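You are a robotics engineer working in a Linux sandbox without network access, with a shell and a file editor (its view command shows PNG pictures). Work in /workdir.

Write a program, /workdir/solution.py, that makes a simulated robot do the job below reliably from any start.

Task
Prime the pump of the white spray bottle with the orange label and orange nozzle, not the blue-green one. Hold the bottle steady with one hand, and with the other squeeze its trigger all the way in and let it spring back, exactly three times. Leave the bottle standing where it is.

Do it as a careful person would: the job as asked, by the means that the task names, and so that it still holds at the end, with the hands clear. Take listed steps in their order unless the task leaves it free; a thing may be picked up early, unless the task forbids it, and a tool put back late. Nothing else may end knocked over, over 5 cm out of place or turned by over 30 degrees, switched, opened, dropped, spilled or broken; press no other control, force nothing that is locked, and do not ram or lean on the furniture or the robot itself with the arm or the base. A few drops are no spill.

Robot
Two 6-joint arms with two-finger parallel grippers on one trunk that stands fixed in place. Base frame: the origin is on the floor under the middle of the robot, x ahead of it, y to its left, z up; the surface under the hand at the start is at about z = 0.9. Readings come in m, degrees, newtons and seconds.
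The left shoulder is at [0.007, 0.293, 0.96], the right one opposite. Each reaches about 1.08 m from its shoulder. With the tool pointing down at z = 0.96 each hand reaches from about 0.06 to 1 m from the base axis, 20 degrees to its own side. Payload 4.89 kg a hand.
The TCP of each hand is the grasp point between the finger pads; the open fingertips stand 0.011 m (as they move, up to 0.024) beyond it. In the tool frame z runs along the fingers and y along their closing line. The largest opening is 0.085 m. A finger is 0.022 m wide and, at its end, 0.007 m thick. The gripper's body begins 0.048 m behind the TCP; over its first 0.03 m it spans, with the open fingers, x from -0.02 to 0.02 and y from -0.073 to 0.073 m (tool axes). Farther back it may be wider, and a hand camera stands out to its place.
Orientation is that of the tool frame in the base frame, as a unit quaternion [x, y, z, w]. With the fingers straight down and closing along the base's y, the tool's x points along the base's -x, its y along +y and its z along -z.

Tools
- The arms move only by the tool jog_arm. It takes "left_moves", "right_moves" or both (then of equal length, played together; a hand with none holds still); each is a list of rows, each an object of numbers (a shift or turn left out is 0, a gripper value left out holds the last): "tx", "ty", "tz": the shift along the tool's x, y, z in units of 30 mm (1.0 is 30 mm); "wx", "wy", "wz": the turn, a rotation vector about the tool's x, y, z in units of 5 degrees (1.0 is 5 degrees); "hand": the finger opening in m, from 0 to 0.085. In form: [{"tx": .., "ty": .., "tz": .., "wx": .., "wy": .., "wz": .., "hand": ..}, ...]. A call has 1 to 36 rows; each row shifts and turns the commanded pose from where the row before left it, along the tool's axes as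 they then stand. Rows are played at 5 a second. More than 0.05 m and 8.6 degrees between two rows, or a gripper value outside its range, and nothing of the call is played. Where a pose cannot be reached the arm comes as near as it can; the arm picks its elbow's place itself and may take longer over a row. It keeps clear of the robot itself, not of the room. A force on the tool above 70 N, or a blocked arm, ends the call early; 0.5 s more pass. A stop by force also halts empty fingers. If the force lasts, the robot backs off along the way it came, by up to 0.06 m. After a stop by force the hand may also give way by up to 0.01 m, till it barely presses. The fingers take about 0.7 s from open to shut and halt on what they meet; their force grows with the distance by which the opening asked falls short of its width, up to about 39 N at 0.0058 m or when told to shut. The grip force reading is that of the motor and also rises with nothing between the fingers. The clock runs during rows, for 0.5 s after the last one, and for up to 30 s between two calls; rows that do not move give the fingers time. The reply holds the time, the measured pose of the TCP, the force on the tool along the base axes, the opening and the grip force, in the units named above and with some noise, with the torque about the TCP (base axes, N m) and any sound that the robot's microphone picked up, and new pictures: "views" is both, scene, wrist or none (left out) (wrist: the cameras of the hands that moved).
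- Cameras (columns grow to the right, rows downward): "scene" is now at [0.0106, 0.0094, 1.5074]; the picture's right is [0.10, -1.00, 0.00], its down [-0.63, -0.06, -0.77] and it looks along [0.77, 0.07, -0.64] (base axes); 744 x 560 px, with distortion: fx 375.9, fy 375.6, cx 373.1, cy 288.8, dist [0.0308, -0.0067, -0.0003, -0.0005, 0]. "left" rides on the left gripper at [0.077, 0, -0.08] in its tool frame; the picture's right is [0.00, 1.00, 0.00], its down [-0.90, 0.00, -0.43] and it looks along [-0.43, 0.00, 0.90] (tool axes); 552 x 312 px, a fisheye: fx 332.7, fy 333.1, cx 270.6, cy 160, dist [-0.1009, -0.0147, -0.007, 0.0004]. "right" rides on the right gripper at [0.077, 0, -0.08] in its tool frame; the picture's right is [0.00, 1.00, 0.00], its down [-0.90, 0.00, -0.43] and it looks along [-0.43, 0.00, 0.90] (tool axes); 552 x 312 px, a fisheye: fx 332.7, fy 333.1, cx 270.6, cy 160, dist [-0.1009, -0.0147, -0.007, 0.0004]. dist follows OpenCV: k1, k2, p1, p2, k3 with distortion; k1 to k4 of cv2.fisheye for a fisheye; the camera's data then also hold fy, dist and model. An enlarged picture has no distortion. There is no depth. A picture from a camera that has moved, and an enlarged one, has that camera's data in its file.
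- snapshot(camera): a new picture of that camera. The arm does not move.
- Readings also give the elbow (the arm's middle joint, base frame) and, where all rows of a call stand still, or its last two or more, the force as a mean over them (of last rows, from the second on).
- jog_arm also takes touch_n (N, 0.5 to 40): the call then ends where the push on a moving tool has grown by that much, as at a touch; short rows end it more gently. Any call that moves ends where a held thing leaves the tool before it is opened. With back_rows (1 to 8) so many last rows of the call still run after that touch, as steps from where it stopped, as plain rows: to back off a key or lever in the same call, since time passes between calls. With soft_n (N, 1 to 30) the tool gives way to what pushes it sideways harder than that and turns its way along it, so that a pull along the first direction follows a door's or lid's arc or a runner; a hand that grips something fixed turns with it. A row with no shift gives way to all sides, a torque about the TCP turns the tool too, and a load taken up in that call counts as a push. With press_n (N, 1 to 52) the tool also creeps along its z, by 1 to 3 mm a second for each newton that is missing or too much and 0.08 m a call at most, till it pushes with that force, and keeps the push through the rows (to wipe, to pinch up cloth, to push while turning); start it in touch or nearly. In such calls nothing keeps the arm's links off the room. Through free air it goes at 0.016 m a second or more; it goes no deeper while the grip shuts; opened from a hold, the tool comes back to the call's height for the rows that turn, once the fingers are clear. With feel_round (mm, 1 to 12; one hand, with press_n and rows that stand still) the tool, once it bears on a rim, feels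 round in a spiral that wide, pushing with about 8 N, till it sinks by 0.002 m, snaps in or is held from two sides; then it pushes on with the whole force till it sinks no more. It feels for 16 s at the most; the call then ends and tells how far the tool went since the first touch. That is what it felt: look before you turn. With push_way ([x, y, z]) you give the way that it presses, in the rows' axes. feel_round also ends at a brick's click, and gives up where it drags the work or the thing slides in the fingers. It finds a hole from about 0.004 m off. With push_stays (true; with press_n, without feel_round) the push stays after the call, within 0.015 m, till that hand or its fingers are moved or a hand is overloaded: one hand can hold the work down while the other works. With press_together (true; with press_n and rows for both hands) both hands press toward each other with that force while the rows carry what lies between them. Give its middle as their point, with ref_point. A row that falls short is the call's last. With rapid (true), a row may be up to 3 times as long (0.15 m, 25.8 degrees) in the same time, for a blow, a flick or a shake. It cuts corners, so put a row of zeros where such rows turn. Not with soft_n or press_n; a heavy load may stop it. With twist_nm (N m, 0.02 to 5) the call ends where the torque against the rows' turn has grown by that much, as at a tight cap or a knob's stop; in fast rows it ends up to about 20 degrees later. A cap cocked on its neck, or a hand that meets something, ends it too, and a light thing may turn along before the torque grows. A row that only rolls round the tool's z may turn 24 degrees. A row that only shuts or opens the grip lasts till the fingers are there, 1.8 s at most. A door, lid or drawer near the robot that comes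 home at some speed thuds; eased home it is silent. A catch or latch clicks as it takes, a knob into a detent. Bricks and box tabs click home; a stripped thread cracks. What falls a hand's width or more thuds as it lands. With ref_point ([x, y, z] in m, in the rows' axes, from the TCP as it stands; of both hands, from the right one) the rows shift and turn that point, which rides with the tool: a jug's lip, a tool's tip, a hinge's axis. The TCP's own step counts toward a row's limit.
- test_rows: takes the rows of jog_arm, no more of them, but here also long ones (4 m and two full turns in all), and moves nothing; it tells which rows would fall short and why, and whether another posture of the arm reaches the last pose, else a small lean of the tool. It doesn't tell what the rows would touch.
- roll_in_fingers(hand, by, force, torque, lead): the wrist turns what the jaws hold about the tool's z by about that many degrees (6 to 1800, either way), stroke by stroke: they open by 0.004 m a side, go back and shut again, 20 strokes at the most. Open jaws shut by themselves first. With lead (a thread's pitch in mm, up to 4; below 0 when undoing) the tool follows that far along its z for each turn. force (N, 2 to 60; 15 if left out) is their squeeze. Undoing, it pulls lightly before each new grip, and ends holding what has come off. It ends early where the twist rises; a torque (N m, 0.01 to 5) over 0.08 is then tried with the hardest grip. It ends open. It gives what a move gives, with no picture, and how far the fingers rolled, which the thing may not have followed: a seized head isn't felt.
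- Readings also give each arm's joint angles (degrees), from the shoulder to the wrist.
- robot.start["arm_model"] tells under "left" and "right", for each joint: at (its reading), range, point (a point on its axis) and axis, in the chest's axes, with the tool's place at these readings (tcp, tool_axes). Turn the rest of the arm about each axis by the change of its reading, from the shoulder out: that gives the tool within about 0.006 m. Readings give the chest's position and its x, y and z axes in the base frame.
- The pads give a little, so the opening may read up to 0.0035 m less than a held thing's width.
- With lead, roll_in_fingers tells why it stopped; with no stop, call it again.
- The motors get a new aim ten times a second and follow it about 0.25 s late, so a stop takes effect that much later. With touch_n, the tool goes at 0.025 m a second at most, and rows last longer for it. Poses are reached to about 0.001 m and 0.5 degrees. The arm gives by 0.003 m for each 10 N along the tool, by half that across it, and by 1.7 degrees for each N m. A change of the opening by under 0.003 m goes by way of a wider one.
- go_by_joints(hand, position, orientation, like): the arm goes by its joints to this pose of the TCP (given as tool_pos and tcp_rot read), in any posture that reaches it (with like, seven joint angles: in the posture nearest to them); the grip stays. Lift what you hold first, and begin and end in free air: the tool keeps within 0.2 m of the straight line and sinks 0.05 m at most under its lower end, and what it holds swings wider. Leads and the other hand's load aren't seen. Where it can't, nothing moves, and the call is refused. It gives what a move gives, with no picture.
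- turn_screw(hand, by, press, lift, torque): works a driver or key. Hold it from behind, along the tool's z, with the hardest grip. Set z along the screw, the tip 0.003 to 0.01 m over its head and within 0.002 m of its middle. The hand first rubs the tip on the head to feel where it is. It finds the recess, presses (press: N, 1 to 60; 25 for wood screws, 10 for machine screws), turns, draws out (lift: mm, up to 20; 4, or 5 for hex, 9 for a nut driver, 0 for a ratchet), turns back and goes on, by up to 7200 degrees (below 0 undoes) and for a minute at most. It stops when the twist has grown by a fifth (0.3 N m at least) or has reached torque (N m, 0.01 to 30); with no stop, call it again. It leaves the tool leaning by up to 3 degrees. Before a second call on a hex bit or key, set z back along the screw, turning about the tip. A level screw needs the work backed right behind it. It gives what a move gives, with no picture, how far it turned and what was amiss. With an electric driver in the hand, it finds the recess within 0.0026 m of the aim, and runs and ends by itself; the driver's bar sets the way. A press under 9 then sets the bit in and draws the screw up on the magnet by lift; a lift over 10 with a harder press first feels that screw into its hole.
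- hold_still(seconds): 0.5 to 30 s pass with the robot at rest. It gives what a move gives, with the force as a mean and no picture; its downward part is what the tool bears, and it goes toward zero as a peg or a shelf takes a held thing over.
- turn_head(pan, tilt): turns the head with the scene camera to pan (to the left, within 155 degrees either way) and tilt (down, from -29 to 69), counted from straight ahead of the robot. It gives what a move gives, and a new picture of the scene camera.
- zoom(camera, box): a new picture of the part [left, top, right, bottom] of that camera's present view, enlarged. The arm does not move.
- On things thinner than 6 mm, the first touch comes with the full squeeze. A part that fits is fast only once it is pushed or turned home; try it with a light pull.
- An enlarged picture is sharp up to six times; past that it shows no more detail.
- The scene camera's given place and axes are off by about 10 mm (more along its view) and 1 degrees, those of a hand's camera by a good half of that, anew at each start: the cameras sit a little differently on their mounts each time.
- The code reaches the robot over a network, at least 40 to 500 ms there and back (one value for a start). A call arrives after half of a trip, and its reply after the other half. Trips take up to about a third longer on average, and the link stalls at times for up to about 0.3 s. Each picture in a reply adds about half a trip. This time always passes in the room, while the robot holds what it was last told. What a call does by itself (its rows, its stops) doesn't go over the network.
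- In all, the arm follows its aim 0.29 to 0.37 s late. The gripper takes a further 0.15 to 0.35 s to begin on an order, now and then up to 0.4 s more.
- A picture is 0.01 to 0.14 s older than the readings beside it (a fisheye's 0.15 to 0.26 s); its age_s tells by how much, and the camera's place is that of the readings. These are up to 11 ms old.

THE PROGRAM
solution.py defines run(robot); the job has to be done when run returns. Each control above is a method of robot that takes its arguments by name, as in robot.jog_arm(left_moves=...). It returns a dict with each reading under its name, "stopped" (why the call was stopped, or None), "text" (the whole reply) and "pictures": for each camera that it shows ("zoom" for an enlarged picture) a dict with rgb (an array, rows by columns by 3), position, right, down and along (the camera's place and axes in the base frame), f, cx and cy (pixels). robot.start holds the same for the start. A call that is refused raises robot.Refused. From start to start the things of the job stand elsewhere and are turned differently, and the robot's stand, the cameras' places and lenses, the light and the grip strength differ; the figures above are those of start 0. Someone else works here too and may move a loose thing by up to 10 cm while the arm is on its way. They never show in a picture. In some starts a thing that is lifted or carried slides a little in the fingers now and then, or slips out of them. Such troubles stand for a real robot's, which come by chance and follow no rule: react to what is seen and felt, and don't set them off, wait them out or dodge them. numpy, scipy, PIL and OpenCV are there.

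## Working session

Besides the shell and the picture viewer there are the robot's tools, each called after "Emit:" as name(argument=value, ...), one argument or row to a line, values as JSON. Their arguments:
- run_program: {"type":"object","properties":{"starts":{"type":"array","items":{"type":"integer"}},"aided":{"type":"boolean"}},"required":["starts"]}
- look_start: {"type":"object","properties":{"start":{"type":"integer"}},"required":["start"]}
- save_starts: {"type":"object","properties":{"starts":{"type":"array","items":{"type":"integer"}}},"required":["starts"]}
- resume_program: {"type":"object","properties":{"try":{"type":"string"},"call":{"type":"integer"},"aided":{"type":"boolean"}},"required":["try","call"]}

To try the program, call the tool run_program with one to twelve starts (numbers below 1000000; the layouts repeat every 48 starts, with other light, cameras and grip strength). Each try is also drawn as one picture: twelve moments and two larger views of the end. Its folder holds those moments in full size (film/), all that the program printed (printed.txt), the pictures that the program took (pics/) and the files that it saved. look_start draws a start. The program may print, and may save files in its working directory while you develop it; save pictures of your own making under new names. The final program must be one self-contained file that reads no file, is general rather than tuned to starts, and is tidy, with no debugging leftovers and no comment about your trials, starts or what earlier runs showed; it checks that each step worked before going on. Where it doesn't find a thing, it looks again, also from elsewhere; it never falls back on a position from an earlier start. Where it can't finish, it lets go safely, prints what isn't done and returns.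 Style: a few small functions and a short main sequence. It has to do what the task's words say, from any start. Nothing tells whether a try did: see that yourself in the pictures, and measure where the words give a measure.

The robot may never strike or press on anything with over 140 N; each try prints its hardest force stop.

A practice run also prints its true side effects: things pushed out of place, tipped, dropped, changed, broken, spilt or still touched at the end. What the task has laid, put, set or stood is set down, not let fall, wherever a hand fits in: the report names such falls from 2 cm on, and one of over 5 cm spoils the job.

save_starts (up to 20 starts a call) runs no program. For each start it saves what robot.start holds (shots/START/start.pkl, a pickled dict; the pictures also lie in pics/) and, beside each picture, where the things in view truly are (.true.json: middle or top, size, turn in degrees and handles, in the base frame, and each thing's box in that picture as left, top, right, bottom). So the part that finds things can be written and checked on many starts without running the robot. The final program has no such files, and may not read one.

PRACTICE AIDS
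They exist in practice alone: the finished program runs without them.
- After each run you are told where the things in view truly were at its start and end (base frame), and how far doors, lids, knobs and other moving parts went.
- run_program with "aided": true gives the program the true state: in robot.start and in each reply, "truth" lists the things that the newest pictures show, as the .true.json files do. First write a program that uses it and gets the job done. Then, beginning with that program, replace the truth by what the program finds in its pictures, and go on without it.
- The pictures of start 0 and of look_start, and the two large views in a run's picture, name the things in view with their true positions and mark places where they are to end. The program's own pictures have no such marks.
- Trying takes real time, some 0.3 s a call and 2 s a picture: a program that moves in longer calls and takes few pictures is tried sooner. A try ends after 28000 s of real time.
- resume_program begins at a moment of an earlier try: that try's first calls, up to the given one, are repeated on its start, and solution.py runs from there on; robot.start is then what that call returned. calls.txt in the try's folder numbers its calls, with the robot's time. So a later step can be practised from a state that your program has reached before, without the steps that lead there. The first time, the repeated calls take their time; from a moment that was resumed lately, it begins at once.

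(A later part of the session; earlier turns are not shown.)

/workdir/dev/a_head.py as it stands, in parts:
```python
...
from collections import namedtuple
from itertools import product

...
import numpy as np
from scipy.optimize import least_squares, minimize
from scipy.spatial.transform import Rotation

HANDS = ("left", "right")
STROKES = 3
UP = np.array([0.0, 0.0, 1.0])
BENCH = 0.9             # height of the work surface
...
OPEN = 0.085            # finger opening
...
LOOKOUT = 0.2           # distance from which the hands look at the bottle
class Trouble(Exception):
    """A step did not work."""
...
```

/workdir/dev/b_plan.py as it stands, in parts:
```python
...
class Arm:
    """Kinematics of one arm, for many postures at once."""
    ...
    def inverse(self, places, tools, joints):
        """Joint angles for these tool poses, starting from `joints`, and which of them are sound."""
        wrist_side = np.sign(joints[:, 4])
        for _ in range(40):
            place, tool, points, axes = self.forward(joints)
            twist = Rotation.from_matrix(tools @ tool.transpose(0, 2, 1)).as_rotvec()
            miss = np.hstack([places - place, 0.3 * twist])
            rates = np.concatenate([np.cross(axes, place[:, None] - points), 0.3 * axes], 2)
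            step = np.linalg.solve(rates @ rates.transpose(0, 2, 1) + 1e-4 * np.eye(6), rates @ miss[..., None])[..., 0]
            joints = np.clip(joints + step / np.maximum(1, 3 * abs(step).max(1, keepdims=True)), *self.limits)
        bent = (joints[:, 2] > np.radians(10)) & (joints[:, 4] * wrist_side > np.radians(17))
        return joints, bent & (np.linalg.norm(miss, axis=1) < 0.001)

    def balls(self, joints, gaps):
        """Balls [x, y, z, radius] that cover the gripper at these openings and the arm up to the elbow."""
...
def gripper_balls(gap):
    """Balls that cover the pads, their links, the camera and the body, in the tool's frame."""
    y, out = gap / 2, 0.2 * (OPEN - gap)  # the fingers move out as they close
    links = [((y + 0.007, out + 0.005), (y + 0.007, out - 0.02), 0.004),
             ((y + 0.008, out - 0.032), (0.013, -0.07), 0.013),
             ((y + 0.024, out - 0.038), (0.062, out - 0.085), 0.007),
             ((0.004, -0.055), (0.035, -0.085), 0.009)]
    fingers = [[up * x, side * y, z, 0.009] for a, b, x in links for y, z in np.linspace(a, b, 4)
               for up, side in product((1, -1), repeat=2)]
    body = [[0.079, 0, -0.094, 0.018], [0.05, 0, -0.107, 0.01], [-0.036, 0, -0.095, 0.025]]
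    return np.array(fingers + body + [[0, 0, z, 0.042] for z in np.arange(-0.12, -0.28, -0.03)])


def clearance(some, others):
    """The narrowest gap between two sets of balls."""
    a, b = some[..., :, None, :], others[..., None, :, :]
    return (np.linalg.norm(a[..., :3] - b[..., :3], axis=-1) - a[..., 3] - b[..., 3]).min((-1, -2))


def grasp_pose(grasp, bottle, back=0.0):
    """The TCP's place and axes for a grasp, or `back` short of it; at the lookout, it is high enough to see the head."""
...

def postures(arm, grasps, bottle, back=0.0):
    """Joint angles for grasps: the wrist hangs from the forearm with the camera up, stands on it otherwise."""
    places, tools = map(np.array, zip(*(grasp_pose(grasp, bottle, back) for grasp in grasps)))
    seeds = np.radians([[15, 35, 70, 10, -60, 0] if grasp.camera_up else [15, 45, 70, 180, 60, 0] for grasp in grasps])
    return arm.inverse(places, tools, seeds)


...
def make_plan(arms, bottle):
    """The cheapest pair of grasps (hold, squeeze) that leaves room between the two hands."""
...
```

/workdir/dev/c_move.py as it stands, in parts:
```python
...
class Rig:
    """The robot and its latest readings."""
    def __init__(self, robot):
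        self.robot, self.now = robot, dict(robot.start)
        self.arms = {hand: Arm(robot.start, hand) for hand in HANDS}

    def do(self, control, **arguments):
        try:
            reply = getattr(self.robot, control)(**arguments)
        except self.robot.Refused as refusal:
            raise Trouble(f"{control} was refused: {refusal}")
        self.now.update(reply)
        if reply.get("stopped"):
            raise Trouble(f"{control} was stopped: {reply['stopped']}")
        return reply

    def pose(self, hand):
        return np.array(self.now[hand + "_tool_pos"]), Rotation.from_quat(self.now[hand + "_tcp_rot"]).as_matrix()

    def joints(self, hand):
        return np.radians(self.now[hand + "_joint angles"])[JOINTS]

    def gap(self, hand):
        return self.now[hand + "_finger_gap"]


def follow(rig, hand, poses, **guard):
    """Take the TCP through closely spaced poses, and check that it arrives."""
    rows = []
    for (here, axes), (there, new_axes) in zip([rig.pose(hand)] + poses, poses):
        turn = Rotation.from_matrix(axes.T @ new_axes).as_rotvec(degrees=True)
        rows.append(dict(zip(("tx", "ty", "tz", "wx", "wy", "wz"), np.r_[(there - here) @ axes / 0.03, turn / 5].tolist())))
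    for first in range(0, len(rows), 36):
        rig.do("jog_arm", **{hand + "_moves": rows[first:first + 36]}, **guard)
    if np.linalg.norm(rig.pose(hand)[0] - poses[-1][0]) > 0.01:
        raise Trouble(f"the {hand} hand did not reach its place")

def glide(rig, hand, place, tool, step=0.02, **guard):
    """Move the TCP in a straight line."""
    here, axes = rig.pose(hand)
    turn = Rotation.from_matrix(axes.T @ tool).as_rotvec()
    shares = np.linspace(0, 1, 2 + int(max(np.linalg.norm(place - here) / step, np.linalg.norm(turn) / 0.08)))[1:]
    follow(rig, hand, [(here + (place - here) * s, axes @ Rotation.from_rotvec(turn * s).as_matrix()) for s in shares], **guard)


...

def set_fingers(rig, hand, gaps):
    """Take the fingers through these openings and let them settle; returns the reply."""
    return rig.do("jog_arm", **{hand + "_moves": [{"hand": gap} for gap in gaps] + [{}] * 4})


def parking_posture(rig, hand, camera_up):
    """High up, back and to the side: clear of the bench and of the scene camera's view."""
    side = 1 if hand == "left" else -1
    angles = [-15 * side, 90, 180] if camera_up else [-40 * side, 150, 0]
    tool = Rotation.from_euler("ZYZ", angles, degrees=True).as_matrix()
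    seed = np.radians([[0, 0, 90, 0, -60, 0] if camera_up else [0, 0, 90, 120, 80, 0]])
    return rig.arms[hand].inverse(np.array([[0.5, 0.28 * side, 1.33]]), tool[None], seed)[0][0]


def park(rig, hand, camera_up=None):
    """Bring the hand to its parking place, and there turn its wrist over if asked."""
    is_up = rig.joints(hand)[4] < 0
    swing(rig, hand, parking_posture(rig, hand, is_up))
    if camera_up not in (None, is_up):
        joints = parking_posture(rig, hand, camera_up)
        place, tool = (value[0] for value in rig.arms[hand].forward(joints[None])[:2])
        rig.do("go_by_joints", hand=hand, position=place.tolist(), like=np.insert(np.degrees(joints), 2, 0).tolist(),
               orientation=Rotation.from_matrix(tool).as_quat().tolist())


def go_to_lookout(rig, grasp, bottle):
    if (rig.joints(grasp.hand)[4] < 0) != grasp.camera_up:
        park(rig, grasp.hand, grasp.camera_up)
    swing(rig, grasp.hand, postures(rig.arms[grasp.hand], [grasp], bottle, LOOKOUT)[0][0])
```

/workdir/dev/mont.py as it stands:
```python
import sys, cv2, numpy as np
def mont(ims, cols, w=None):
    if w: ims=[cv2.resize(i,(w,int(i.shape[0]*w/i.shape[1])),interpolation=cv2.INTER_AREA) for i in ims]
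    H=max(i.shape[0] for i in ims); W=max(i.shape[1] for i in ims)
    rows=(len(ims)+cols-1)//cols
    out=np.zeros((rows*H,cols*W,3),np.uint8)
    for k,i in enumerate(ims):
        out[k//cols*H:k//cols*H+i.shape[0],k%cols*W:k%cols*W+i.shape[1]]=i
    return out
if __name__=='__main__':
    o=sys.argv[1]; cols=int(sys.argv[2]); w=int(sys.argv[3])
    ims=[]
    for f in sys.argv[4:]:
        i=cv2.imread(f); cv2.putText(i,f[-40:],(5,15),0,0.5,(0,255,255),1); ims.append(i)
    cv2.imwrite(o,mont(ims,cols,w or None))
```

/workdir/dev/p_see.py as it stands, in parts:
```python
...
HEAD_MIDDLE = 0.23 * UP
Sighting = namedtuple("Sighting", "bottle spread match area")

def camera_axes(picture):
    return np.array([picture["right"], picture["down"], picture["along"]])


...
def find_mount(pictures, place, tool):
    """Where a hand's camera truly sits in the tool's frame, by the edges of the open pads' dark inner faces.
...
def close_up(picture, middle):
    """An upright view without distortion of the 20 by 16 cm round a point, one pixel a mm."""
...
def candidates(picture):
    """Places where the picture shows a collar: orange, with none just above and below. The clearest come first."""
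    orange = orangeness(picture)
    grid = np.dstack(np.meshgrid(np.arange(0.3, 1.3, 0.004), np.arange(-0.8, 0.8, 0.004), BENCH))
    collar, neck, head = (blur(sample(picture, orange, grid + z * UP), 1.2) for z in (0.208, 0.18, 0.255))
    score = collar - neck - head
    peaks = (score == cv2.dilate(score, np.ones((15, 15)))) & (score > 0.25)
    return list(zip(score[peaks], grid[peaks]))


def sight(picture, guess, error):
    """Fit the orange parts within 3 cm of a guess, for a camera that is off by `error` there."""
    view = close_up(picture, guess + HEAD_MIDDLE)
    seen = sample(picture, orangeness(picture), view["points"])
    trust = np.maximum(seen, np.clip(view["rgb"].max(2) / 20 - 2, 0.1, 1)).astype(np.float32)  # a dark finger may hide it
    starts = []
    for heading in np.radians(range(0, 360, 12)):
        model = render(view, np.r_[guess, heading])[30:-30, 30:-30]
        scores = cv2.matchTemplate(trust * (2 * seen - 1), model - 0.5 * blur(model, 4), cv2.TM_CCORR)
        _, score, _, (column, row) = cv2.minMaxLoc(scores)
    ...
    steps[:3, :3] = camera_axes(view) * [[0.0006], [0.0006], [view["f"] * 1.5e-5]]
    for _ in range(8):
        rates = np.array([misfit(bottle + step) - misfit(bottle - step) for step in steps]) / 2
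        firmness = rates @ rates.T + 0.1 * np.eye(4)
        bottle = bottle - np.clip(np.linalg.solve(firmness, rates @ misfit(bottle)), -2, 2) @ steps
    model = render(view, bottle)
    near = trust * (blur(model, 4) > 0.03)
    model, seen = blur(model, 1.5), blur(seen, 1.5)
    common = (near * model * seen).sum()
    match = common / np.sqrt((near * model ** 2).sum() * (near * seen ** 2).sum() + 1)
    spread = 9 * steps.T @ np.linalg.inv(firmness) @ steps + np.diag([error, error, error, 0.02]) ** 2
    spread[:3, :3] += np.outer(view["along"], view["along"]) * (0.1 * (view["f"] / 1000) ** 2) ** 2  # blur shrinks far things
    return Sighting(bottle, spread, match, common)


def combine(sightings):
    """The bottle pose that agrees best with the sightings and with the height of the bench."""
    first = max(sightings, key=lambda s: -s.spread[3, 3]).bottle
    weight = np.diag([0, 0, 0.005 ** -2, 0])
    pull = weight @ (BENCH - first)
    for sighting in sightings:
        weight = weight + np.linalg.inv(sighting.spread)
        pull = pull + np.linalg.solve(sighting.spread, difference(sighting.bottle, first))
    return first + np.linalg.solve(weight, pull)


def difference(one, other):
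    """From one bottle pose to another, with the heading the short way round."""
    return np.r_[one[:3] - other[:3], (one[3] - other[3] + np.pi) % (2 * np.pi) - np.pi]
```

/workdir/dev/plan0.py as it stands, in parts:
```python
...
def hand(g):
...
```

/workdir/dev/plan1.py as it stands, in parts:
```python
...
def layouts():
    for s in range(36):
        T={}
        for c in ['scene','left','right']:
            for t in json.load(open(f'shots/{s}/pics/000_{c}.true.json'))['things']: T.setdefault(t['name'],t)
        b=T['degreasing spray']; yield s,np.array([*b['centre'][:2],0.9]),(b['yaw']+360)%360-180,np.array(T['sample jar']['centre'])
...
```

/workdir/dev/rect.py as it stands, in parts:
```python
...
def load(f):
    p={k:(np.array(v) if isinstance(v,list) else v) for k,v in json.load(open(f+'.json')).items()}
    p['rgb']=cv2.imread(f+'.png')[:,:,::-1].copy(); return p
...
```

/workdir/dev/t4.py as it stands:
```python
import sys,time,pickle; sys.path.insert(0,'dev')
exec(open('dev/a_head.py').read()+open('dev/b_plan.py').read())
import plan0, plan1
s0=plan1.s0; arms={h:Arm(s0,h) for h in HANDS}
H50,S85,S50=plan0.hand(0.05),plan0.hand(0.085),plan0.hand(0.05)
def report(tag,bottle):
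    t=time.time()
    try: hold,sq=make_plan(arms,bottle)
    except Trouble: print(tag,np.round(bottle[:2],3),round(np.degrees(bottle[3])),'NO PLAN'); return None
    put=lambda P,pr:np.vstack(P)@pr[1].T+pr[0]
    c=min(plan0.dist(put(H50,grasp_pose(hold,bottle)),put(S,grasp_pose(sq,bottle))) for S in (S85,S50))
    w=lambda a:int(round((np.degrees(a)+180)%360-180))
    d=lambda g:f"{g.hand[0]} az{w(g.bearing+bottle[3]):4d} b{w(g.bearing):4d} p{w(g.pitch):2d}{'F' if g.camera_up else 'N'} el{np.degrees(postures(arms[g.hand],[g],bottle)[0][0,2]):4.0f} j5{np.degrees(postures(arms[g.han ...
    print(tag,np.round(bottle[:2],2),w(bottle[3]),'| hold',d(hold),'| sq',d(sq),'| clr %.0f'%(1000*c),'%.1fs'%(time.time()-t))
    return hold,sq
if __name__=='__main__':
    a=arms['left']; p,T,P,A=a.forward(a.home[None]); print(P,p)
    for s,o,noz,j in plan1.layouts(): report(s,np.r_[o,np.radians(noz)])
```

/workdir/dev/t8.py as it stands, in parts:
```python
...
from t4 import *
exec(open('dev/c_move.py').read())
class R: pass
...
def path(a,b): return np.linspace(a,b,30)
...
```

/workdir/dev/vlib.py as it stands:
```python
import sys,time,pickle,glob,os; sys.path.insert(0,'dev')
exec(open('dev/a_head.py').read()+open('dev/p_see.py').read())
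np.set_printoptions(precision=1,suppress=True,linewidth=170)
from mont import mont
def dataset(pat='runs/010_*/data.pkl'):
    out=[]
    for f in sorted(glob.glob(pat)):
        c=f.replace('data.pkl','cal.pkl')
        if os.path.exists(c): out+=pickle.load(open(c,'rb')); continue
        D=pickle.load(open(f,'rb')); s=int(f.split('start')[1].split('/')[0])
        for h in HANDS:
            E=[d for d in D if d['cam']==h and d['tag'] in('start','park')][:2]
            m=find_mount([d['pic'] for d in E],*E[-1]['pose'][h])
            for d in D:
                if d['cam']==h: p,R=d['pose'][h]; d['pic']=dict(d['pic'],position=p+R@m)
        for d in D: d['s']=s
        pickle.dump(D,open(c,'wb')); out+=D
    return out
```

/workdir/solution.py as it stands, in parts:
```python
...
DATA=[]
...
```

```bash
cd /workdir && cat > dev/t12.py <<'E'
import sys; sys.path.insert(0,'dev')
from t4 import *
from scipy.spatial import cKDTree
L={s:np.r_[o,np.radians(noz)] for s,o,noz,j in plan1.layouts()}
w=lambda a:int(round((np.degrees(a)+180)%360-180))
for s_ in (4,21,29,20):
    b=L[s_]; h,s=make_plan(arms,b)
    hp,sp=grasp_pose(h,b),grasp_pose(s,b); out=[]
    for X in (S85,S50):
      for g in (0.043,0.05,0.057):
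        A=np.vstack(plan0.hand(g)); Bq=np.vstack(X)
        d,i=cKDTree(A@hp[1].T+hp[0]).query(Bq@sp[1].T+sp[0]); k=d.argmin(); out.append((g,round(d[k]*1000),A[i[k]].round(3).tolist(),Bq[k].round(3).tolist()))
    hb=arms[h.hand].balls(postures(arms[h.hand],[h],b)[0],(0.055,))[0]; sb=arms[s.hand].balls(postures(arms[s.hand],[s],b)[0],(OPEN,0.06))[0]
    print(s_,round(1000*clearance(hb,sb)),h,s); [print('  ',o) for o in out]
E
python dev/t12.py
```

```text
4 5 Grasp(hand='left', job='hold', bearing=np.float64(3.5604716740684323), pitch=np.float64(0.0), camera_up=True) Grasp(hand='right', job='squeeze', bearing=np.float64(4.869468613064179), pitch=np.float64(0.0), camera_up=True)
   (0.043, 3, [0.063, 0.014, -0.089], [0.014, -0.073, -0.034])
   (0.05, 3, [0.063, 0.014, -0.089], [0.014, -0.073, -0.034])
   (0.057, 3, [0.063, 0.014, -0.089], [0.014, -0.073, -0.034])
   (0.043, 9, [0.02, 0.028, -0.048], [-0.02, -0.033, -0.039])
   (0.05, 9, [0.02, 0.016, -0.049], [-0.02, -0.037, -0.03])
   (0.057, 8, [-0.008, 0.062, -0.044], [-0.055, -0.017, -0.079])
21 9 Grasp(hand='left', job='hold', bearing=np.float64(3.351032163829113), pitch=np.float64(0.0), camera_up=True) Grasp(hand='right', job='squeeze', bearing=np.float64(4.76474885794452), pitch=np.float64(0.17453292519943295), camera_up=True)
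   (0.043, 6, [0.067, 0.014, -0.086], [0.014, -0.074, -0.033])
   (0.05, 6, [0.067, 0.014, -0.086], [0.014, -0.074, -0.033])
   (0.057, 6, [0.067, 0.014, -0.086], [0.014, -0.074, -0.033])
   (0.043, 12, [0.02, 0.018, -0.039], [-0.02, -0.029, -0.016])
   (0.05, 13, [0.02, 0.018, -0.044], [-0.02, -0.034, -0.018])
   (0.057, 13, [0.02, 0.018, -0.05], [-0.02, -0.04, -0.02])
29 10 Grasp(hand='right', job='hold', bearing=np.float64(3.001966313430247), pitch=np.float64(0.0), camera_up=True) Grasp(hand='left', job='squeeze', bearing=np.float64(1.5707963267948966), pitch=np.float64(0.19198621771937624), camera_up=False)
   (0.043, 9, [0.067, -0.014, -0.086], [-0.014, -0.074, -0.033])
   (0.05, 9, [0.067, -0.014, -0.086], [-0.014, -0.074, -0.033])
   (0.057, 9, [0.067, -0.014, -0.086], [-0.014, -0.074, -0.033])
   (0.043, 12, [0.02, -0.018, -0.039], [0.02, -0.029, -0.016])
   (0.05, 13, [0.02, -0.02, -0.04], [0.02, -0.029, -0.016])
   (0.057, 13, [0.02, -0.02, -0.045], [0.02, -0.034, -0.018])
20 0 Grasp(hand='left', job='hold', bearing=np.float64(0.6283185307179586), pitch=np.float64(0.4363323129985824), camera_up=False) Grasp(hand='right', job='squeeze', bearing=np.float64(1.9896753472735358), pitch=np.float64(0.19198621771937624), camera_up=False)
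   (0.043, 4, [-0.055, -0.017, -0.079], [-0.011, 0.056, -0.021])
   (0.05, 4, [-0.055, -0.017, -0.079], [-0.011, 0.056, -0.021])
   (0.057, 4, [-0.055, -0.017, -0.079], [-0.011, 0.056, -0.021])
   (0.043, 5, [-0.055, -0.017, -0.079], [-0.014, 0.056, -0.023])
   (0.05, 5, [-0.055, -0.017, -0.079], [-0.014, 0.056, -0.023])
   (0.057, 5, [-0.055, -0.017, -0.079], [-0.014, 0.056, -0.023])
```

```bash
cd /workdir && sed -i 's/\[0.079, 0, -0.094, 0.018\]/[0.079, 0, -0.094, 0.022]/' dev/b_plan.py && python dev/t4.py | tail -36 | grep -E '^(4|20|21|29|12|13|26|1|7) ' ; python - <<'E'
import json,glob
for s in (0,20):
    f=sorted(glob.glob(f'/workdir/shots/{s}/pics/*scene*.true.json'))[0]
    d=json.load(open(f))
    L=d if isinstance(d,list) else d.get('things',d)
    for t in L: print(s,t['name'],t.get('centre') or t.get('top'),t.get('size'))
E
cat runs/010_start0/printed.txt | cut -c1-220 | head -30; ls runs/010_start0
```

```text
1 [ 0.96 -0.12] -52 | hold l az -60 b  -8 p25N el  24 j5  50 | sq r az  56 b 108 p20N el  55 j5  36 | clr 13 0.7s
4 [ 0.63 -0.15] 86 | hold r az  34 b -52 p 0F el 119 j5 -56 | sq l az -34 b-120 p11N el  99 j5  91 | clr 13 1.3s
7 [ 0.98 -0.13] -173 | hold r az  35 b-152 p 0F el  48 j5 -56 | sq l az -50 b 123 p20N el  18 j5  59 | clr 16 0.6s
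12 [ 0.61 -0.1 ] 82 | hold r az  38 b -44 p 0F el 119 j5 -58 | sq l az -29 b-111 p10F el  89 j5 -95 | clr 13 2.1s
13 [0.71 0.1 ] 89 | hold r az  69 b -20 p 0F el  75 j5 -36 | sq l az  -7 b -96 p20N el 110 j5 101 | clr 15 1.7s
20 [ 1.  -0.1] -88 | hold l az -52 b  36 p25N el  14 j5  56 | sq r az  26 b 114 p11N el  57 j5  70 | clr 4 0.7s
21 [ 0.67 -0.02] 109 | hold l az -59 b-168 p 0F el  95 j5 -41 | sq r az  25 b -84 p10F el  91 j5 -88 | clr 10 0.9s
26 [ 0.95 -0.11] 12 | hold r az  16 b   4 p 0F el  60 j5 -83 | sq l az -66 b -78 p20N el  12 j5  41 | clr 13 0.4s
29 [ 0.74 -0.04] -119 | hold r az  53 b 172 p 0F el  90 j5 -42 | sq l az -32 b  87 p10F el  75 j5 -81 | clr 12 1.2s
0 degreasing spray [0.682, -0.053, 1.035] [0.111, 0.058, 0.27]
0 degreasing spray trigger [0.719, -0.054, 1.125] None
0 jar lid [0.705, -0.21, 0.979] [0.065, 0.064, 0.015]
0 sample jar [0.705, -0.21, 0.941] [0.076, 0.076, 0.083]
0 cardboard box [0.705, -0.385, 0.944] [0.151, 0.116, 0.088]
0 cable tie [0.645, -0.553, 0.902] [0.124, 0.007, 0.005]
0 cable tie [0.666, -0.553, 0.902] [0.124, 0.007, 0.005]
0 cable tie [0.687, -0.553, 0.902] [0.124, 0.007, 0.005]
0 ink pad [0.735, 0.25, 0.908] [0.11, 0.144, 0.016]
0 print button [0.81, 0.04, 0.976] None
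0 right workbench drawer [0.753, -0.229, 0.778] None
20 degreasing spray [0.995, -0.098, 1.035] [0.111, 0.058, 0.27]
20 degreasing spray trigger [0.996, -0.135, 1.125] None
20 cardboard box [0.755, -0.285, 0.944] [0.151, 0.116, 0.088]
20 jar lid [0.755, -0.11, 0.979] [0.065, 0.064, 0.015]
20 cable tie [0.695, -0.453, 0.902] [0.124, 0.007, 0.005]
20 cable tie [0.716, -0.453, 0.902] [0.124, 0.007, 0.005]
20 sample jar [0.755, -0.11, 0.941] [0.076, 0.076, 0.083]
20 cable tie [0.737, -0.453, 0.902] [0.124, 0.007, 0.005]
start t=0.0 [0.682, -0.053, 1.035] yaw 179.0 tilt 0 trig -0.0 []
park t=25.0 [0.682, -0.053, 1.035] yaw 179.0 tilt 0 trig -0.0 []
Grasp(hand='right', job='hold', bearing=np.float64(0.0), pitch=np.float64(0.0), camera_up=True) Grasp(hand='left', job='squeeze', bearing=np.float64(4.71238898038469), pitch=np.float64(0.3490658503988659), camera_up=Fals
lookout t=53.6 [0.682, -0.053, 1.035] yaw 179.0 tilt 0 trig -0.0 | hold gap 0.0852 grip 0.1 F [0.1 0.4 1.4] | squeeze gap 0.0852 grip 0.0 F [0.5 0.  1.1] []
hold10 t=56.2 [0.682, -0.053, 1.035] yaw 179.0 tilt 0 trig -0.0 | hold gap 0.0852 grip 0.1 F [ 0.4 -1.1  0.7] | squeeze gap 0.0852 grip 0.1 F [ 0.1  0.1 -0.6] []
hold0 t=61.1 [0.682, -0.053, 1.035] yaw 179.0 tilt 0 trig -0.0 | hold gap 0.0852 grip 0.0 F [ 0.4  0.8 -0.3] | squeeze gap 0.0852 grip 0.0 F [-0.3 -0.2  0.3] []
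held t=65.2 [0.683, -0.053, 1.035] yaw 179.0 tilt 0 trig -0.0 | hold gap 0.0421 grip 37.5 F [-0.   0.1 -0.8] | squeeze gap 0.0852 grip 0.0 F [-0.4  0.2  0.2] []
sq8 t=67.5 [0.682, -0.053, 1.035] yaw 179.0 tilt 0 trig -0.0 | hold gap 0.0421 grip 37.5 F [ 0.2 -0.1 -1. ] | squeeze gap 0.0852 grip 0.2 F [-0.7  0.   1.1] []
sq0 t=71.5 [0.682, -0.053, 1.035] yaw 179.0 tilt 0 trig -0.0 | hold gap 0.0421 grip 37.5 F [-0.9 -0.4  0.5] | squeeze gap 0.0852 grip 0.0 F [ 0.5 -0.  -1.5] []
squeezed t=75.2 [0.684, -0.055, 1.035] yaw 179.0 tilt 1 trig 20.0 | hold gap 0.0421 grip 37.0 F [-0.6  3.4  4.1] | squeeze gap 0.0509 grip 36.3 F [ 0.7 -5.2 -2.9] []
released t=78.9 [0.683, -0.054, 1.035] yaw 179.0 tilt 1 trig -0.0 | hold gap 0.0421 grip 36.2 F [1.8 0.4 1.9] | squeeze gap 0.0854 grip 0.0 F [-0.1  0.4 -0.1] []
squeezed t=82.9 [0.684, -0.055, 1.035] yaw 179.0 tilt 1 trig 20.0 | hold gap 0.0421 grip 36.3 F [2.1 4.6 3.1] | squeeze gap 0.0491 grip 37.0 F [ 1.6 -5.8 -3.5] ['heard: click']
released t=85.9 [0.683, -0.054, 1.035] yaw 179.0 tilt 0 trig -0.0 | hold gap 0.0421 grip 37.6 F [0.8 0.2 1.8] | squeeze gap 0.0847 grip 0.1 F [ 0.3 -0.4 -0.6] []
squeezed t=90.0 [0.684, -0.055, 1.035] yaw 179.0 tilt 1 trig 20.0 | hold gap 0.0421 grip 37.0 F [3.  4.7 1. ] | squeeze gap 0.0492 grip 36.5 F [ 1.6 -3.4 -4.1] ['heard: click']
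released t=93.1 [0.683, -0.054, 1.035] yaw 179.0 tilt 0 trig -0.0 | hold gap 0.0421 grip 36.2 F [2.1 0.2 1.3] | squeeze gap 0.0853 grip 0.1 F [0.7 0.1 1. ] []
end t=107.4 [0.683, -0.053, 1.035] yaw 179.0 tilt 0 trig -0.0 | hold gap 0.0851 grip 0.1 F [0.9 0.9 0.4] | squeeze gap 0.0853 grip 0.1 F [-0.   0.2 -0.2] []
cal.pkl
calls.txt
data.pkl
film
film.png
pics
printed.txt
solution.py
```

View /workdir/start0/pics/000_scene.png

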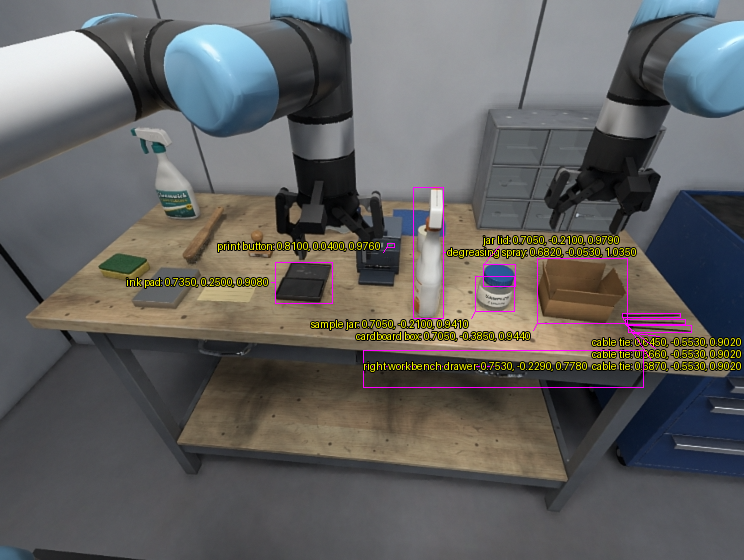

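```bash
cd /workdir && cat > dev/v8.py <<'E'
from vlib import *
D=dataset()
for d in D:
    if d['tag']!='park' or d['cam']=='zoom' or d['bottle'] is None: continue
    b=d['bottle']; t=time.time()
    C=sorted(candidates(d['pic']),key=lambda c:-c[0])
    s=''
    for sc,p in C[:5]:
        dist=np.linalg.norm(p+HEAD_MIDDLE-d['pic']['position'])
        S=sight(d['pic'],p,0.02)
        e=np.linalg.norm(p-b[:3])
        s+=' %s[%.2f e%.0f m%.2f a%.0f]'%('*' if e<0.06 else '',sc,1000*e,S.match,S.area)
    print(d['s'],d['cam'][0],len(C),s)
E
python dev/v8.py
```

```text
0 l 5  *[1.00 e12 m0.99 a1044] [0.89 e221 m0.64 a104] [0.71 e171 m0.75 a141] [0.34 e67 m0.64 a89] [0.32 e433 m0.57 a29]
0 r 4  *[1.00 e6 m0.99 a902] [0.64 e155 m0.70 a94] [0.32 e130 m0.75 a55] [0.25 e372 m0.35 a9]
0 s 4  *[0.59 e18 m0.97 a160] [0.49 e222 m0.81 a74] [0.46 e217 m0.76 a43] [0.36 e348 m0.73 a68]
1 l 3  *[0.98 e5 m0.98 a316] [0.32 e305 m0.64 a74] [0.29 e577 m0.65 a32]
1 r 3  *[1.00 e18 m0.98 a1022] [0.28 e337 m0.69 a66] [0.26 e317 m0.65 a47]
1 s 3  *[1.00 e38 m0.98 a911] [0.48 e220 m0.69 a66] [0.34 e521 m0.72 a70]
12 l 4  *[1.00 e16 m0.98 a1773] [0.79 e219 m0.63 a108] [0.62 e84 m0.98 a2136] [0.32 e507 m0.61 a32]
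12 r 5  *[0.92 e8 m0.99 a555] [0.55 e152 m0.59 a75] [0.53 e164 m0.68 a54] [0.30 e192 m0.68 a58] [0.26 e193 m0.63 a128]
12 s 5  *[1.00 e31 m0.99 a1159] [0.94 e193 m0.51 a87] [0.91 e198 m0.66 a127] [0.84 e133 m0.75 a184] [0.36 e400 m0.73 a75]
13 l 5  *[1.00 e3 m0.99 a1323] [0.77 e71 m0.85 a1317] [0.77 e181 m0.48 a66] [0.30 e175 m0.66 a83] [0.28 e283 m0.66 a30]
13 r 2  *[0.98 e22 m0.98 a756] [0.80 e251 m0.65 a88]
13 s 5  *[1.00 e10 m0.99 a1055] [0.94 e242 m0.61 a137] [0.94 e247 m0.72 a154] [0.77 e110 m0.75 a149] [0.35 e192 m0.73 a68]
19 l 2  *[0.93 e9 m0.99 a581] [0.29 e169 m0.63 a69]
19 r 3  *[1.00 e3 m0.98 a1490] [0.78 e92 m0.97 a1928] [0.28 e415 m0.66 a116]
19 s 3  *[1.00 e3 m0.99 a1039] [0.81 e114 m0.74 a153] [0.30 e201 m0.71 a55]
2 l 4  *[1.00 e19 m0.99 a1524] [0.63 e144 m0.97 a1884] [0.32 e238 m0.62 a85] [0.29 e571 m0.61 a26]
2 r 4  *[1.00 e17 m1.00 a1509] [0.85 e106 m0.81 a1368] [0.75 e228 m0.58 a72] [0.27 e306 m0.71 a53]
2 s 4  *[0.98 e23 m0.99 a1331] [0.46 e97 m0.99 a1525] [0.35 e510 m0.73 a72] [0.31 e284 m0.72 a36]
3 l 3  *[0.98 e15 m0.99 a363] [0.36 e235 m0.63 a75] [0.35 e593 m0.61 a36]
3 r 3  *[1.00 e10 m1.00 a1197] [0.91 e139 m0.80 a244] [0.27 e282 m0.72 a51]
3 s 3  *[1.00 e42 m0.99 a1128] [0.71 e193 m0.73 a123] [0.39 e523 m0.72 a78]
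5 l 4  *[0.92 e23 m0.99 a489] [0.34 e85 m0.65 a76] [0.30 e440 m0.61 a28] [0.26 e184 m0.00 a0]
5 r 3  *[0.99 e2 m0.99 a1359] [0.89 e92 m0.75 a1115] [0.29 e139 m0.66 a46]
5 s 3  *[1.00 e8 m0.99 a1168] [0.82 e135 m0.75 a160] [0.35 e353 m0.74 a71]
7 l 4  *[1.00 e33 m0.98 a1631] [0.87 e180 m0.82 a615] [0.28 e326 m0.66 a81] [0.27 e597 m0.67 a29]
7 r 3  *[0.97 e15 m0.99 a1184] [0.61 e280 m0.74 a74] [0.42 e90 m0.99 a1536]
7 s 3  *[0.98 e48 m0.99 a1424] [0.45 e147 m0.99 a1647] [0.35 e556 m0.73 a68]
8 l 3  *[1.00 e2 m1.00 a1204] [0.89 e111 m0.72 a325] [0.31 e402 m0.66 a31]
8 r 4  *[1.00 e16 m0.99 a1544] [0.75 e225 m0.65 a118] [0.69 e79 m0.99 a1888] [0.26 e315 m0.66 a125]
8 s 3  *[1.00 e56 m0.99 a1519] [0.64 e117 m0.99 a1721] [0.35 e330 m0.72 a75]
```

```bash
cd /workdir && cat > dev/v9.py <<'E'
from vlib import *
D=dataset(); rng=np.random.default_rng(0)
U=np.array([1000,1000,1000,57.3]); G={}
for d in D:
    if d['bottle'] is None or d['cam']=='zoom': continue
    b=d['bottle']; dist=np.linalg.norm(b[:3]+HEAD_MIDDLE-d['pic']['position'])
    if d['tag']=='park':
        for sc,p in sorted(candidates(d['pic']),key=lambda c:-c[0])[:3]:
            s=sight(d['pic'],p,(0.025 if d['cam']=='scene' else 0.008)*dist)
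            if s.match>0.92: G.setdefault(d['s'],[b]).append(s); break
    if d['tag'] not in ('hold10','hold0','held','sq8','end'): continue
    s=sight(d['pic'],b[:3]+rng.normal(size=3)*[.002,.002,0],0.008*dist)
    ax=camera_axes(close_up(d['pic'],b[:3]+HEAD_MIDDLE)); e=difference(s.bottle,b); sd=np.sqrt(np.r_[np.diag(ax@s.spread[:3,:3]@ax.T),s.spread[3,3]])
    az=np.degrees((np.arctan2(ax[2,1],ax[2,0])-b[3]+np.pi)%(2*np.pi)-np.pi)
    G.setdefault(d['tag'],[]).append('%2d %s b%4.0f %s %s m%.2f a%.0f'%(d['s'],'up' if d['pic']['down'][2]<0 else 'dn',az,np.round(np.r_[ax@e[:3],e[3]]*U).astype(int),np.round(sd*U).astype(int),s.match,s.area))
for k,v in G.items():
    if isinstance(k,str): print(k); print('\n'.join(v))
print(np.array([difference(combine(v[1:]),v[0])*U for k,v in G.items() if not isinstance(k,str)]).T)
E
python dev/v9.py
```

```text
hold10
 0 dn b -92 [  1   0 -10 -11] [ 3  3 12  5] m0.96 a1365
 0 up b   1 [-3 -2 -2  0] [2 2 8 8] m0.99 a507
 1 up b  20 [ 2 -2  2 -1] [ 2  2 12  3] m0.99 a710
 1 dn b  99 [-1  1 -1 -3] [ 3  3 11  5] m1.00 a1237
12 up b-114 [-4  0  2  0] [ 2  2 11  3] m0.99 a1345
12 up b -44 [-1  0  0  0] [2 2 7 3] m1.00 a1169
13 dn b -98 [-2  0 -1  2] [ 3  2 10  6] m1.00 a1163
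13 up b -21 [-1 -1 12  1] [2 2 5 2] m0.99 a677
19 up b  35 [ 1 -1  1  1] [ 2  2 10  3] m0.99 a1006
19 up b 105 [ 1 -1  4 -1] [ 2  2 10  4] m0.98 a1184
 2 up b 176 [ 0  0 -1  0] [2 2 6 2] m0.97 a1197
 2 dn b -96 [-1 -1  0  2] [ 3  3 11  6] m1.00 a1188
 3 up b   4 [ 1 -2 -1 -2] [2 2 9 6] m1.00 a526
 3 dn b  92 [ 2  1  0 -3] [ 2  2 10  5] m1.00 a1189
 5 up b  11 [ 2 -2  1  0] [ 2  2 10  3] m0.99 a543
 5 dn b  93 [ 1  0 -1  0] [ 3  3 11  5] m1.00 a1204
 7 dn b 127 [ 1 -1 -3 -1] [ 3  3 11  3] m0.99 a1593
 7 up b-152 [ 0 -1  0  1] [2 2 6 2] m0.98 a1674
 8 dn b  95 [ 2 -1 -1  1] [ 3  3 11  5] m1.00 a1232
 8 up b-175 [ 0 -2 -1  1] [2 2 7 2] m0.97 a1043
hold0
 0 dn b -92 [ 1  0 -8 -8] [ 3  3 11  6] m0.97 a1328
 1 dn b  99 [-1  1 -1 -3] [ 3  3 11  5] m1.00 a1239
12 up b-114 [-4  0  3  0] [ 2  2 11  3] m0.99 a1357
13 dn b -98 [-2  0 -1  1] [ 3  2 11  6] m1.00 a1176
19 up b 105 [ 1 -1  4 -1] [ 2  2 10  4] m0.98 a1120
 2 dn b -96 [-1 -1  0  2] [ 3  3 11  6] m1.00 a1165
 3 dn b  92 [ 2  1 -1 -3] [ 2  2 10  5] m1.00 a1227
 5 dn b  93 [ 1  0 -1  0] [ 3  3 11  5] m1.00 a1204
 7 dn b 127 [ 1 -1 -3  0] [ 3  3 11  3] m0.99 a1665
 8 dn b  95 [ 2 -1 -2  1] [ 3  3 11  5] m1.00 a1228
held
 0 dn b -92 [ 2  0 -7 -6] [ 3  3 12  6] m0.97 a1357
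 1 dn b  99 [-1  1  0 -3] [ 3  3 11  5] m1.00 a1199
12 up b-114 [-4 -1  3  0] [ 2  2 11  4] m1.00 a1336
13 dn b -97 [-1  0 -1  1] [ 3  2 10  6] m1.00 a1167
19 up b  98 [ 0 -1  2 -1] [ 2  2 10  4] m0.99 a1174
 2 dn b -96 [-1 -1  0  2] [ 3  3 11  6] m1.00 a1161
 3 dn b  92 [ 2  1 -2 -3] [ 2  2 10  5] m1.00 a1242
 5 dn b  92 [ 1  0 -1 -1] [ 3  3 11  5] m1.00 a1200
 7 dn b 127 [ 1 -1 -2 -1] [ 3  3 11  3] m0.99 a1658
 8 dn b  95 [ 2 -1 -2  1] [ 3  3 11  5] m1.00 a1237
sq8
 0 dn b -93 [ 0 -1 -5 -3] [2 2 6 3] m0.97 a1400
 1 dn b 101 [ 0 -1  1 -1] [2 2 5 3] m0.99 a1149
12 up b-116 [-2 -1 -1  1] [2 1 4 3] m1.00 a1511
13 dn b -99 [ 0  0 -1  1] [2 2 5 3] m1.00 a1309
19 up b 106 [ 1 -1  2 -1] [1 1 4 4] m0.99 a1224
 2 dn b -97 [ 0 -1  0  1] [2 2 6 3] m1.00 a1233
 3 dn b  93 [ 1 -1  0 -1] [2 2 5 4] m0.99 a1251
 5 dn b  95 [ 0 -1 -2 -1] [2 2 6 3] m1.00 a1310
 7 dn b 128 [ 0 -2 -1  0] [2 2 5 3] m0.98 a1457
 8 dn b  97 [ 1 -1 -2  0] [2 2 6 3] m0.99 a1328
end
 0 dn b -92 [ 1  1 -3 17] [ 3  3 11  4] m0.96 a1397
 1 dn b  90 [ 0  1  1 -4] [ 3  3 11  5] m1.00 a1201
12 up b-109 [-3 -1  1  1] [ 3  2 11  4] m1.00 a1326
19 up b 100 [ 1 -1  4 -1] [ 2  2 10  4] m0.98 a1096
 2 dn b -94 [ 0 -1  1  1] [ 3  3 11  5] m1.00 a1153
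 5 dn b  91 [ 1  0 -1 -2] [ 3  3 11  5] m1.00 a1241
 7 dn b 125 [ 0 -1 -3 -1] [ 3  3 11  3] m0.99 a1619
 8 dn b  94 [ 1 -1 -1  1] [ 3  3 11  5] m1.00 a1219
[[ 2.8 -0.1 -1.6  1.  -1.8 -3.8  2.  -1.3  6.5  0.5]
 [-4.   1.5 -1.3  0.6 -4.9 -1.1 -2.9 -1.5 -8.1 -2.7]
 [-0.2 -1.   3.2 -2.6 -1.3  1.8 -1.8 -2.5 -0.3  0.8]
 [ 0.7  1.  -1.2 -1.6  0.5 -0.6  1.2  1.3  1.1  0.3]]
```

```bash
cd /workdir && grep -h squeezed runs/010_*/printed.txt | awk 'NR%3!=1' | grep -c click; python - <<'E'
import re
p='dev/p_see.py'; s=open(p).read()
s=s.replace('''Sighting = namedtuple("Sighting", "bottle spread match area")''','''Estimate = namedtuple("Estimate", "bottle spread")  # a pose and its covariance''')
s=s.replace('''    return list(zip(score[peaks], grid[peaks]))''','''    return grid[peaks][np.argsort(-score[peaks])]''')
s=s.replace('''def sight(picture, guess, error):
    """Fit the orange parts within 3 cm of a guess, for a camera that is off by `error` there."""''','''def sight(picture, guess, least_match):
    """Fit the orange parts within 3 cm of a guess; None if they don't match the picture that well."""''')
i=s.index('    common = (near * model * seen).sum()')
s=s[:i]+'''    common = (near * model * seen).sum()
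    if common < 100 or common ** 2 < least_match ** 2 * (near * model ** 2).sum() * (near * seen ** 2).sum():
        return None
    distance = view["f"] / 1000
    spread = 9 * steps.T @ np.linalg.inv(firmness) @ steps + np.diag([picture["doubt"] * distance] * 3 + [0.02]) ** 2
    spread[:3, :3] += np.outer(view["along"], view["along"]) * (0.1 * distance ** 2) ** 2  # blur shrinks far things
    return Estimate(bottle, spread)


def search(picture):
    """The bottle, wherever a picture from above shows it; else None."""
    return next(filter(None, (sight(picture, spot, 0.92) for spot in candidates(picture)[:4])), None)


def difference(one, other):
    """To one bottle pose from another, with the heading the short way round."""
    return np.r_[one[:3] - other[:3], (one[3] - other[3] + np.pi) % (2 * np.pi) - np.pi]


def agree(known, seen):
    gap = difference(seen.bottle, known.bottle)
    return gap @ np.linalg.solve(known.spread + seen.spread + np.diag([0.003, 0.003, 0.003, 0.12]) ** 2, gap) < 16


def fuse(known, seen):
    gain = known.spread @ np.linalg.inv(known.spread + seen.spread)
    return Estimate(known.bottle + gain @ difference(seen.bottle, known.bottle), known.spread - gain @ known.spread)
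'''
open(p,'w').write(s)

p='dev/b_plan.py'; s=open(p).read()
s=s.replace('''starting from `joints`, and which of them are sound."""
        wrist_side = np.sign(joints[:, 4])
''','''starting from `joints`, and which of them get there."""
''')
s=s.replace('''        bent = (joints[:, 2] > np.radians(10)) & (joints[:, 4] * wrist_side > np.radians(17))
        return joints, bent & (np.linalg.norm(miss, axis=1) < 0.001)''','''        return joints, np.linalg.norm(miss, axis=1) < 0.001''')
s=s.replace('''def postures(arm, grasps, bottle, back=0.0):
    """Joint angles for grasps: the wrist hangs from the forearm with the camera up, stands on it otherwise."""''','''def postures(arm, grasps, bottle, back=0.0, margin=1.0):
    """Joint angles for grasps, and which of them keep elbow and wrist well bent.

    The wrist hangs from the forearm with the camera up, and stands on it with the camera down.
    """''')
s=s.replace('''    return arm.inverse(places, tools, seeds)
''','''    joints, reached = arm.inverse(places, tools, seeds)
    bends = np.degrees(joints * np.sign(seeds))
    return joints, reached & (bends[:, 2] > 10 * margin) & (bends[:, 4] > 17 * margin)
''')
open(p,'w').write(s)

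p='dev/a_head.py'; s=open(p).read()
s=s.replace('from scipy.optimize import least_squares, minimize\n','').replace('from itertools import product','from functools import reduce\nfrom itertools import product')
open(p,'w').write(s)

p='dev/c_move.py'; s=open(p).read()
s=s.replace('''        self.arms = {hand: Arm(robot.start, hand) for hand in HANDS}
''','''        self.arms = {hand: Arm(robot.start, hand) for hand in HANDS}
        self.mounts = {}  # where each hand's camera sits
        self.trails = {}  # for each hand near the bottle, the poses that it came by
        self.strokes = 0
''')
s=s.replace('''    def do(self, control, **arguments):''','''    def do(self, control, may_stop=False, **arguments):''').replace('''        if reply.get("stopped"):''','''        if reply.get("stopped") and not may_stop:''')
s=s.replace('''        return self.now[hand + "_finger_gap"]
''','''        return self.now[hand + "_finger_gap"]

    def grips(self, hand, narrowest, widest):
        return narrowest < self.gap(hand) < widest and self.now[hand + "_grasp_force"] > 10

    def look(self, camera):
        """A new picture, with the angle by which its camera may be off."""
        picture = dict(self.do("snapshot", camera=camera)["pictures"][camera], doubt=0.025)
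        if camera in self.mounts:
            place, tool = self.pose(camera)
            picture.update(position=place + tool @ self.mounts[camera], doubt=0.008)
        return picture
''')
s=s.replace('''def set_fingers(rig, hand, gaps):
    """Take the fingers through these openings and let them settle; returns the reply."""
    return rig.do("jog_arm", **{hand + "_moves": [{"hand": gap} for gap in gaps] + [{}] * 4})
''','''def set_fingers(rig, hand, gaps):
    """Take the fingers through these openings and let them settle; tells whether a click was heard."""
    clicked = False
    for openings in (gaps, gaps[-1:]):  # a pad that slips ends the call early
        reply = rig.do("jog_arm", may_stop=True, **{hand + "_moves": [{"hand": gap} for gap in openings] + [{}] * 4})
        clicked |= any("heard" in line and "click" in line for line in reply["text"].splitlines())
        if not reply["stopped"]:
            break
    return clicked


def open_fingers(rig, hand):
    clicked = set_fingers(rig, hand, [min(OPEN, rig.gap(hand) + step) for step in (0.005, 0.012, 0.022, OPEN)])
    if rig.gap(hand) < OPEN - 0.005:
        raise Trouble(f"the {hand} hand did not open")
    return clicked


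def advance(rig, grasp, bottle, back):
    """Bring a hand to `back` short of its grasp, and note the way."""
    rig.trails.setdefault(grasp.hand, []).append(rig.pose(grasp.hand))
    glide(rig, grasp.hand, *grasp_pose(grasp, bottle, back), **({} if back else {"touch_n": 5}))


def withdraw(rig):
    """Open the hands and take them out the way they came, the last one first."""
    for hand in reversed(list(rig.trails)):
        if rig.gap(hand) < OPEN - 0.005:
            open_fingers(rig, hand)
        while rig.trails[hand]:
            glide(rig, hand, *rig.trails[hand][-1], step=0.012)
            rig.trails[hand].pop()
        del rig.trails[hand]
''')
s=s.replace('''def park(rig, hand, camera_up=None):
    """Bring the hand to its parking place, and there turn its wrist over if asked."""''','''def park(rig, hand, camera_up):
    """Bring the hand to its parking place, and there turn its wrist over if need be."""''').replace('if camera_up not in (None, is_up):','if camera_up != is_up:')
open(p,'w').write(s)
E
cat > dev/m_main.py <<'E'


# ---------------------------------------------------------------- the job

def get_ready(rig):
    """Lift the hands straight up over all that stands on the bench, park them, and calibrate their cameras."""
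    for hand in HANDS:
        place, tool = rig.pose(hand)
        glide(rig, hand, np.r_[place[:2], 1.3], tool, step=0.04)
    for hand in HANDS:
        park(rig, hand, False)
        rig.mounts[hand] = find_mount([rig.robot.start["pictures"][hand], rig.look(hand)], *rig.pose(hand))


def survey(rig):
    """Find the bottle from the parking places; if it isn't seen, look again with the wrists and the head turned."""
    for camera_up, pan in ((False, None), (True, 25), (False, -25)):
        for hand in HANDS:
            park(rig, hand, camera_up)
        if pan:
            rig.do("turn_head", pan=pan, tilt=35)
        sightings = sorted(filter(None, (search(rig.look(camera)) for camera in (*HANDS, "scene"))), key=lambda s: s.spread[3, 3])
        if sightings:
            x, y, _, heading = sightings[0].bottle
            known = Estimate(np.array([x, y, BENCH, heading]), np.diag([1, 1, 0.005, 3]) ** 2)
            return reduce(lambda known, seen: fuse(known, seen) if agree(known, seen) else known, sightings, known)
    raise Trouble("the bottle with the orange nozzle was not found")


def look_again(rig, known, hands, turn=0.02):
    """Refine the estimate by these hands' cameras, which must all see the bottle about where it was."""
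    known = Estimate(known.bottle, known.spread + np.diag([0.004, 0.004, 0.001, turn]) ** 2)
    sightings = [sight(rig.look(hand), known.bottle[:3], 0.85) for hand in hands]
    if not all(seen and agree(known, seen) for seen in sightings):
        raise Trouble("the bottle does not stand as it was seen")
    return reduce(fuse, sightings, known)


def line_up(rig):
    """Choose the two grasps, and bring the hands to their lookouts."""
    known = survey(rig)
    for _ in range(3):
        plan = make_plan(rig.arms, known.bottle)
        for grasp in plan:
            go_to_lookout(rig, grasp, known.bottle)
        known = look_again(rig, known, HANDS)
        if all(postures(rig.arms[grasp.hand], [grasp], known.bottle, margin=0.6)[1][0] for grasp in plan):
            return *plan, known
        for grasp in plan:
            park(rig, grasp.hand, grasp.camera_up)
    raise Trouble("the bottle stands too far off")


def take_hold(rig, hold, watcher, known):
    """Close one hand round the bottle's waist, while the other one watches."""
    advance(rig, hold, known.bottle, LOOKOUT / 2)
    known = look_again(rig, known, HANDS)
    advance(rig, hold, known.bottle, 0)
    look_again(rig, known, [watcher])
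    set_fingers(rig, hold.hand, [0.07, 0.06, 0.05, 0.04, 0.0])
    if not rig.grips(hold.hand, 0.03, 0.07):
        raise Trouble("the hand did not get hold of the bottle")
    return known


def pump(rig, squeeze, holder, known):
    """Put the fingers round collar and trigger, and make the strokes that are still due."""
    advance(rig, squeeze, known.bottle, 0.08)
    known = look_again(rig, known, [squeeze.hand], turn=0.08)
    advance(rig, squeeze, known.bottle, 0)
    while rig.strokes < STROKES:
        if not rig.grips(holder, 0.03, 0.07):
            raise Trouble("the bottle is no longer held")
        clicked = set_fingers(rig, squeeze.hand, [0.07, 0.063, 0.056, 0.049, 0.042, 0.03])
        rig.strokes += clicked
        open_fingers(rig, squeeze.hand)
        if not clicked:
            raise Trouble("the trigger did not go all the way in")
    return known


def prime(rig):
    hold, squeeze, known = line_up(rig)
    known = take_hold(rig, hold, squeeze.hand, known)
    known = pump(rig, squeeze, hold.hand, known)
    withdraw(rig)
    look_again(rig, known, HANDS, turn=0.15)


def run(robot):
    rig = Rig(robot)
    try:
        get_ready(rig)
        for _ in range(ATTEMPTS):
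            try:
                prime(rig)
            except Trouble as trouble:
                print(f"Letting go, as {trouble}.")
                withdraw(rig)
            if rig.strokes == STROKES:
                break
    except Trouble as trouble:
        print(f"Stopping, as {trouble}.")
    print(f"{'Done' if rig.strokes == STROKES else 'Not done'}: {rig.strokes} of {STROKES} full strokes were made.")
E
sed -i 's/^STROKES = 3$/STROKES = 3\nATTEMPTS = 5/' dev/a_head.py
cat > dev/z_log.py <<'E'


# ---- dev logging
import pickle
np.set_printoptions(precision=4,suppress=True,linewidth=170)
LOG=open('log.txt','w'); DATA=[]
def log(*a): print(*a,file=LOG,flush=True)
_do,_look,_again,_plan,_fingers,_run,_survey=Rig.do,Rig.look,look_again,make_plan,set_fingers,run,survey
def do(self,control,may_stop=False,**a):
    r=_do(self,control,may_stop,**a)
    if r.get('stopped'): log('STOPPED',control,r['stopped'])
    return r
def look(self,c):
    p=_look(self,c); DATA.append(dict(cam=c,pic=p,t=self.now['time_s'],truth=self.now.get('truth'))); return p
Rig.do,Rig.look=do,look
def show(k): return '%s h%.1f'%(k.bottle[:3],np.degrees(k.bottle[3]))
def survey(rig):
    k=_survey(rig); log('survey',show(k)); return k
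def look_again(rig,known,hands,turn=0.02):
    try: k=_again(rig,known,hands,turn)
    finally:
        for d in DATA[-len(hands):]:
            s=sight(d['pic'],known.bottle[:3],0); d['known']=known
            m=[m for m in (.85,.9,.93,.96) if sight(d['pic'],known.bottle[:3],m)][-1:] if s else None
            log('   ',d['cam'],s and difference(s.bottle,known.bottle)*[1000,1000,1000,57.3],m)
    log('again t=%.0f'%rig.now['time_s'],show(k)); return k
def make_plan(arms,b):
    p=_plan(arms,b); log('plan',[(g.hand,g.job,round(np.degrees(g.bearing)),round(np.degrees(g.pitch)),g.camera_up) for g in p]); return p
def set_fingers(rig,hand,gaps):
    c=_fingers(rig,hand,gaps); log('fingers',hand,round(gaps[-1],3),'gap',rig.gap(hand),'grip',rig.now[hand+'_grasp_force'],'F',rig.now[hand+'_wrist_force'],c,[k for k in rig.now if 'hear' in k or 'sound' in k]); return c
def run(robot):
    try: _run(robot)
    finally: pickle.dump(DATA,open('data.pkl','wb'))
E
cat > dev/build.sh <<'E'
cd /workdir; cat dev/a_head.py dev/p_see.py dev/b_plan.py dev/c_move.py dev/m_main.py "$@" > solution.py; python -c "import ast;ast.parse(open('/workdir/solution.py').read())"
E
sh dev/build.sh dev/z_log.py; python dev/t4.py | tail -3
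```

```text
20
33 [0.73 0.02] -172 | hold r az  12 b-176 p 0F el  88 j5-107 | sq l az -79 b  93 p20N el  93 j5  25 | clr 13 0.8s
34 [ 0.77 -0.04] -59 | hold l az -47 b  12 p 0F el  80 j5 -57 | sq r az  31 b  90 p20N el  97 j5  73 | clr 15 0.6s
35 [0.65 0.04] 98 | hold r az  62 b -36 p 0F el  95 j5 -40 | sq l az -13 b-111 p20N el 114 j5 101 | clr 16 3.0s
```

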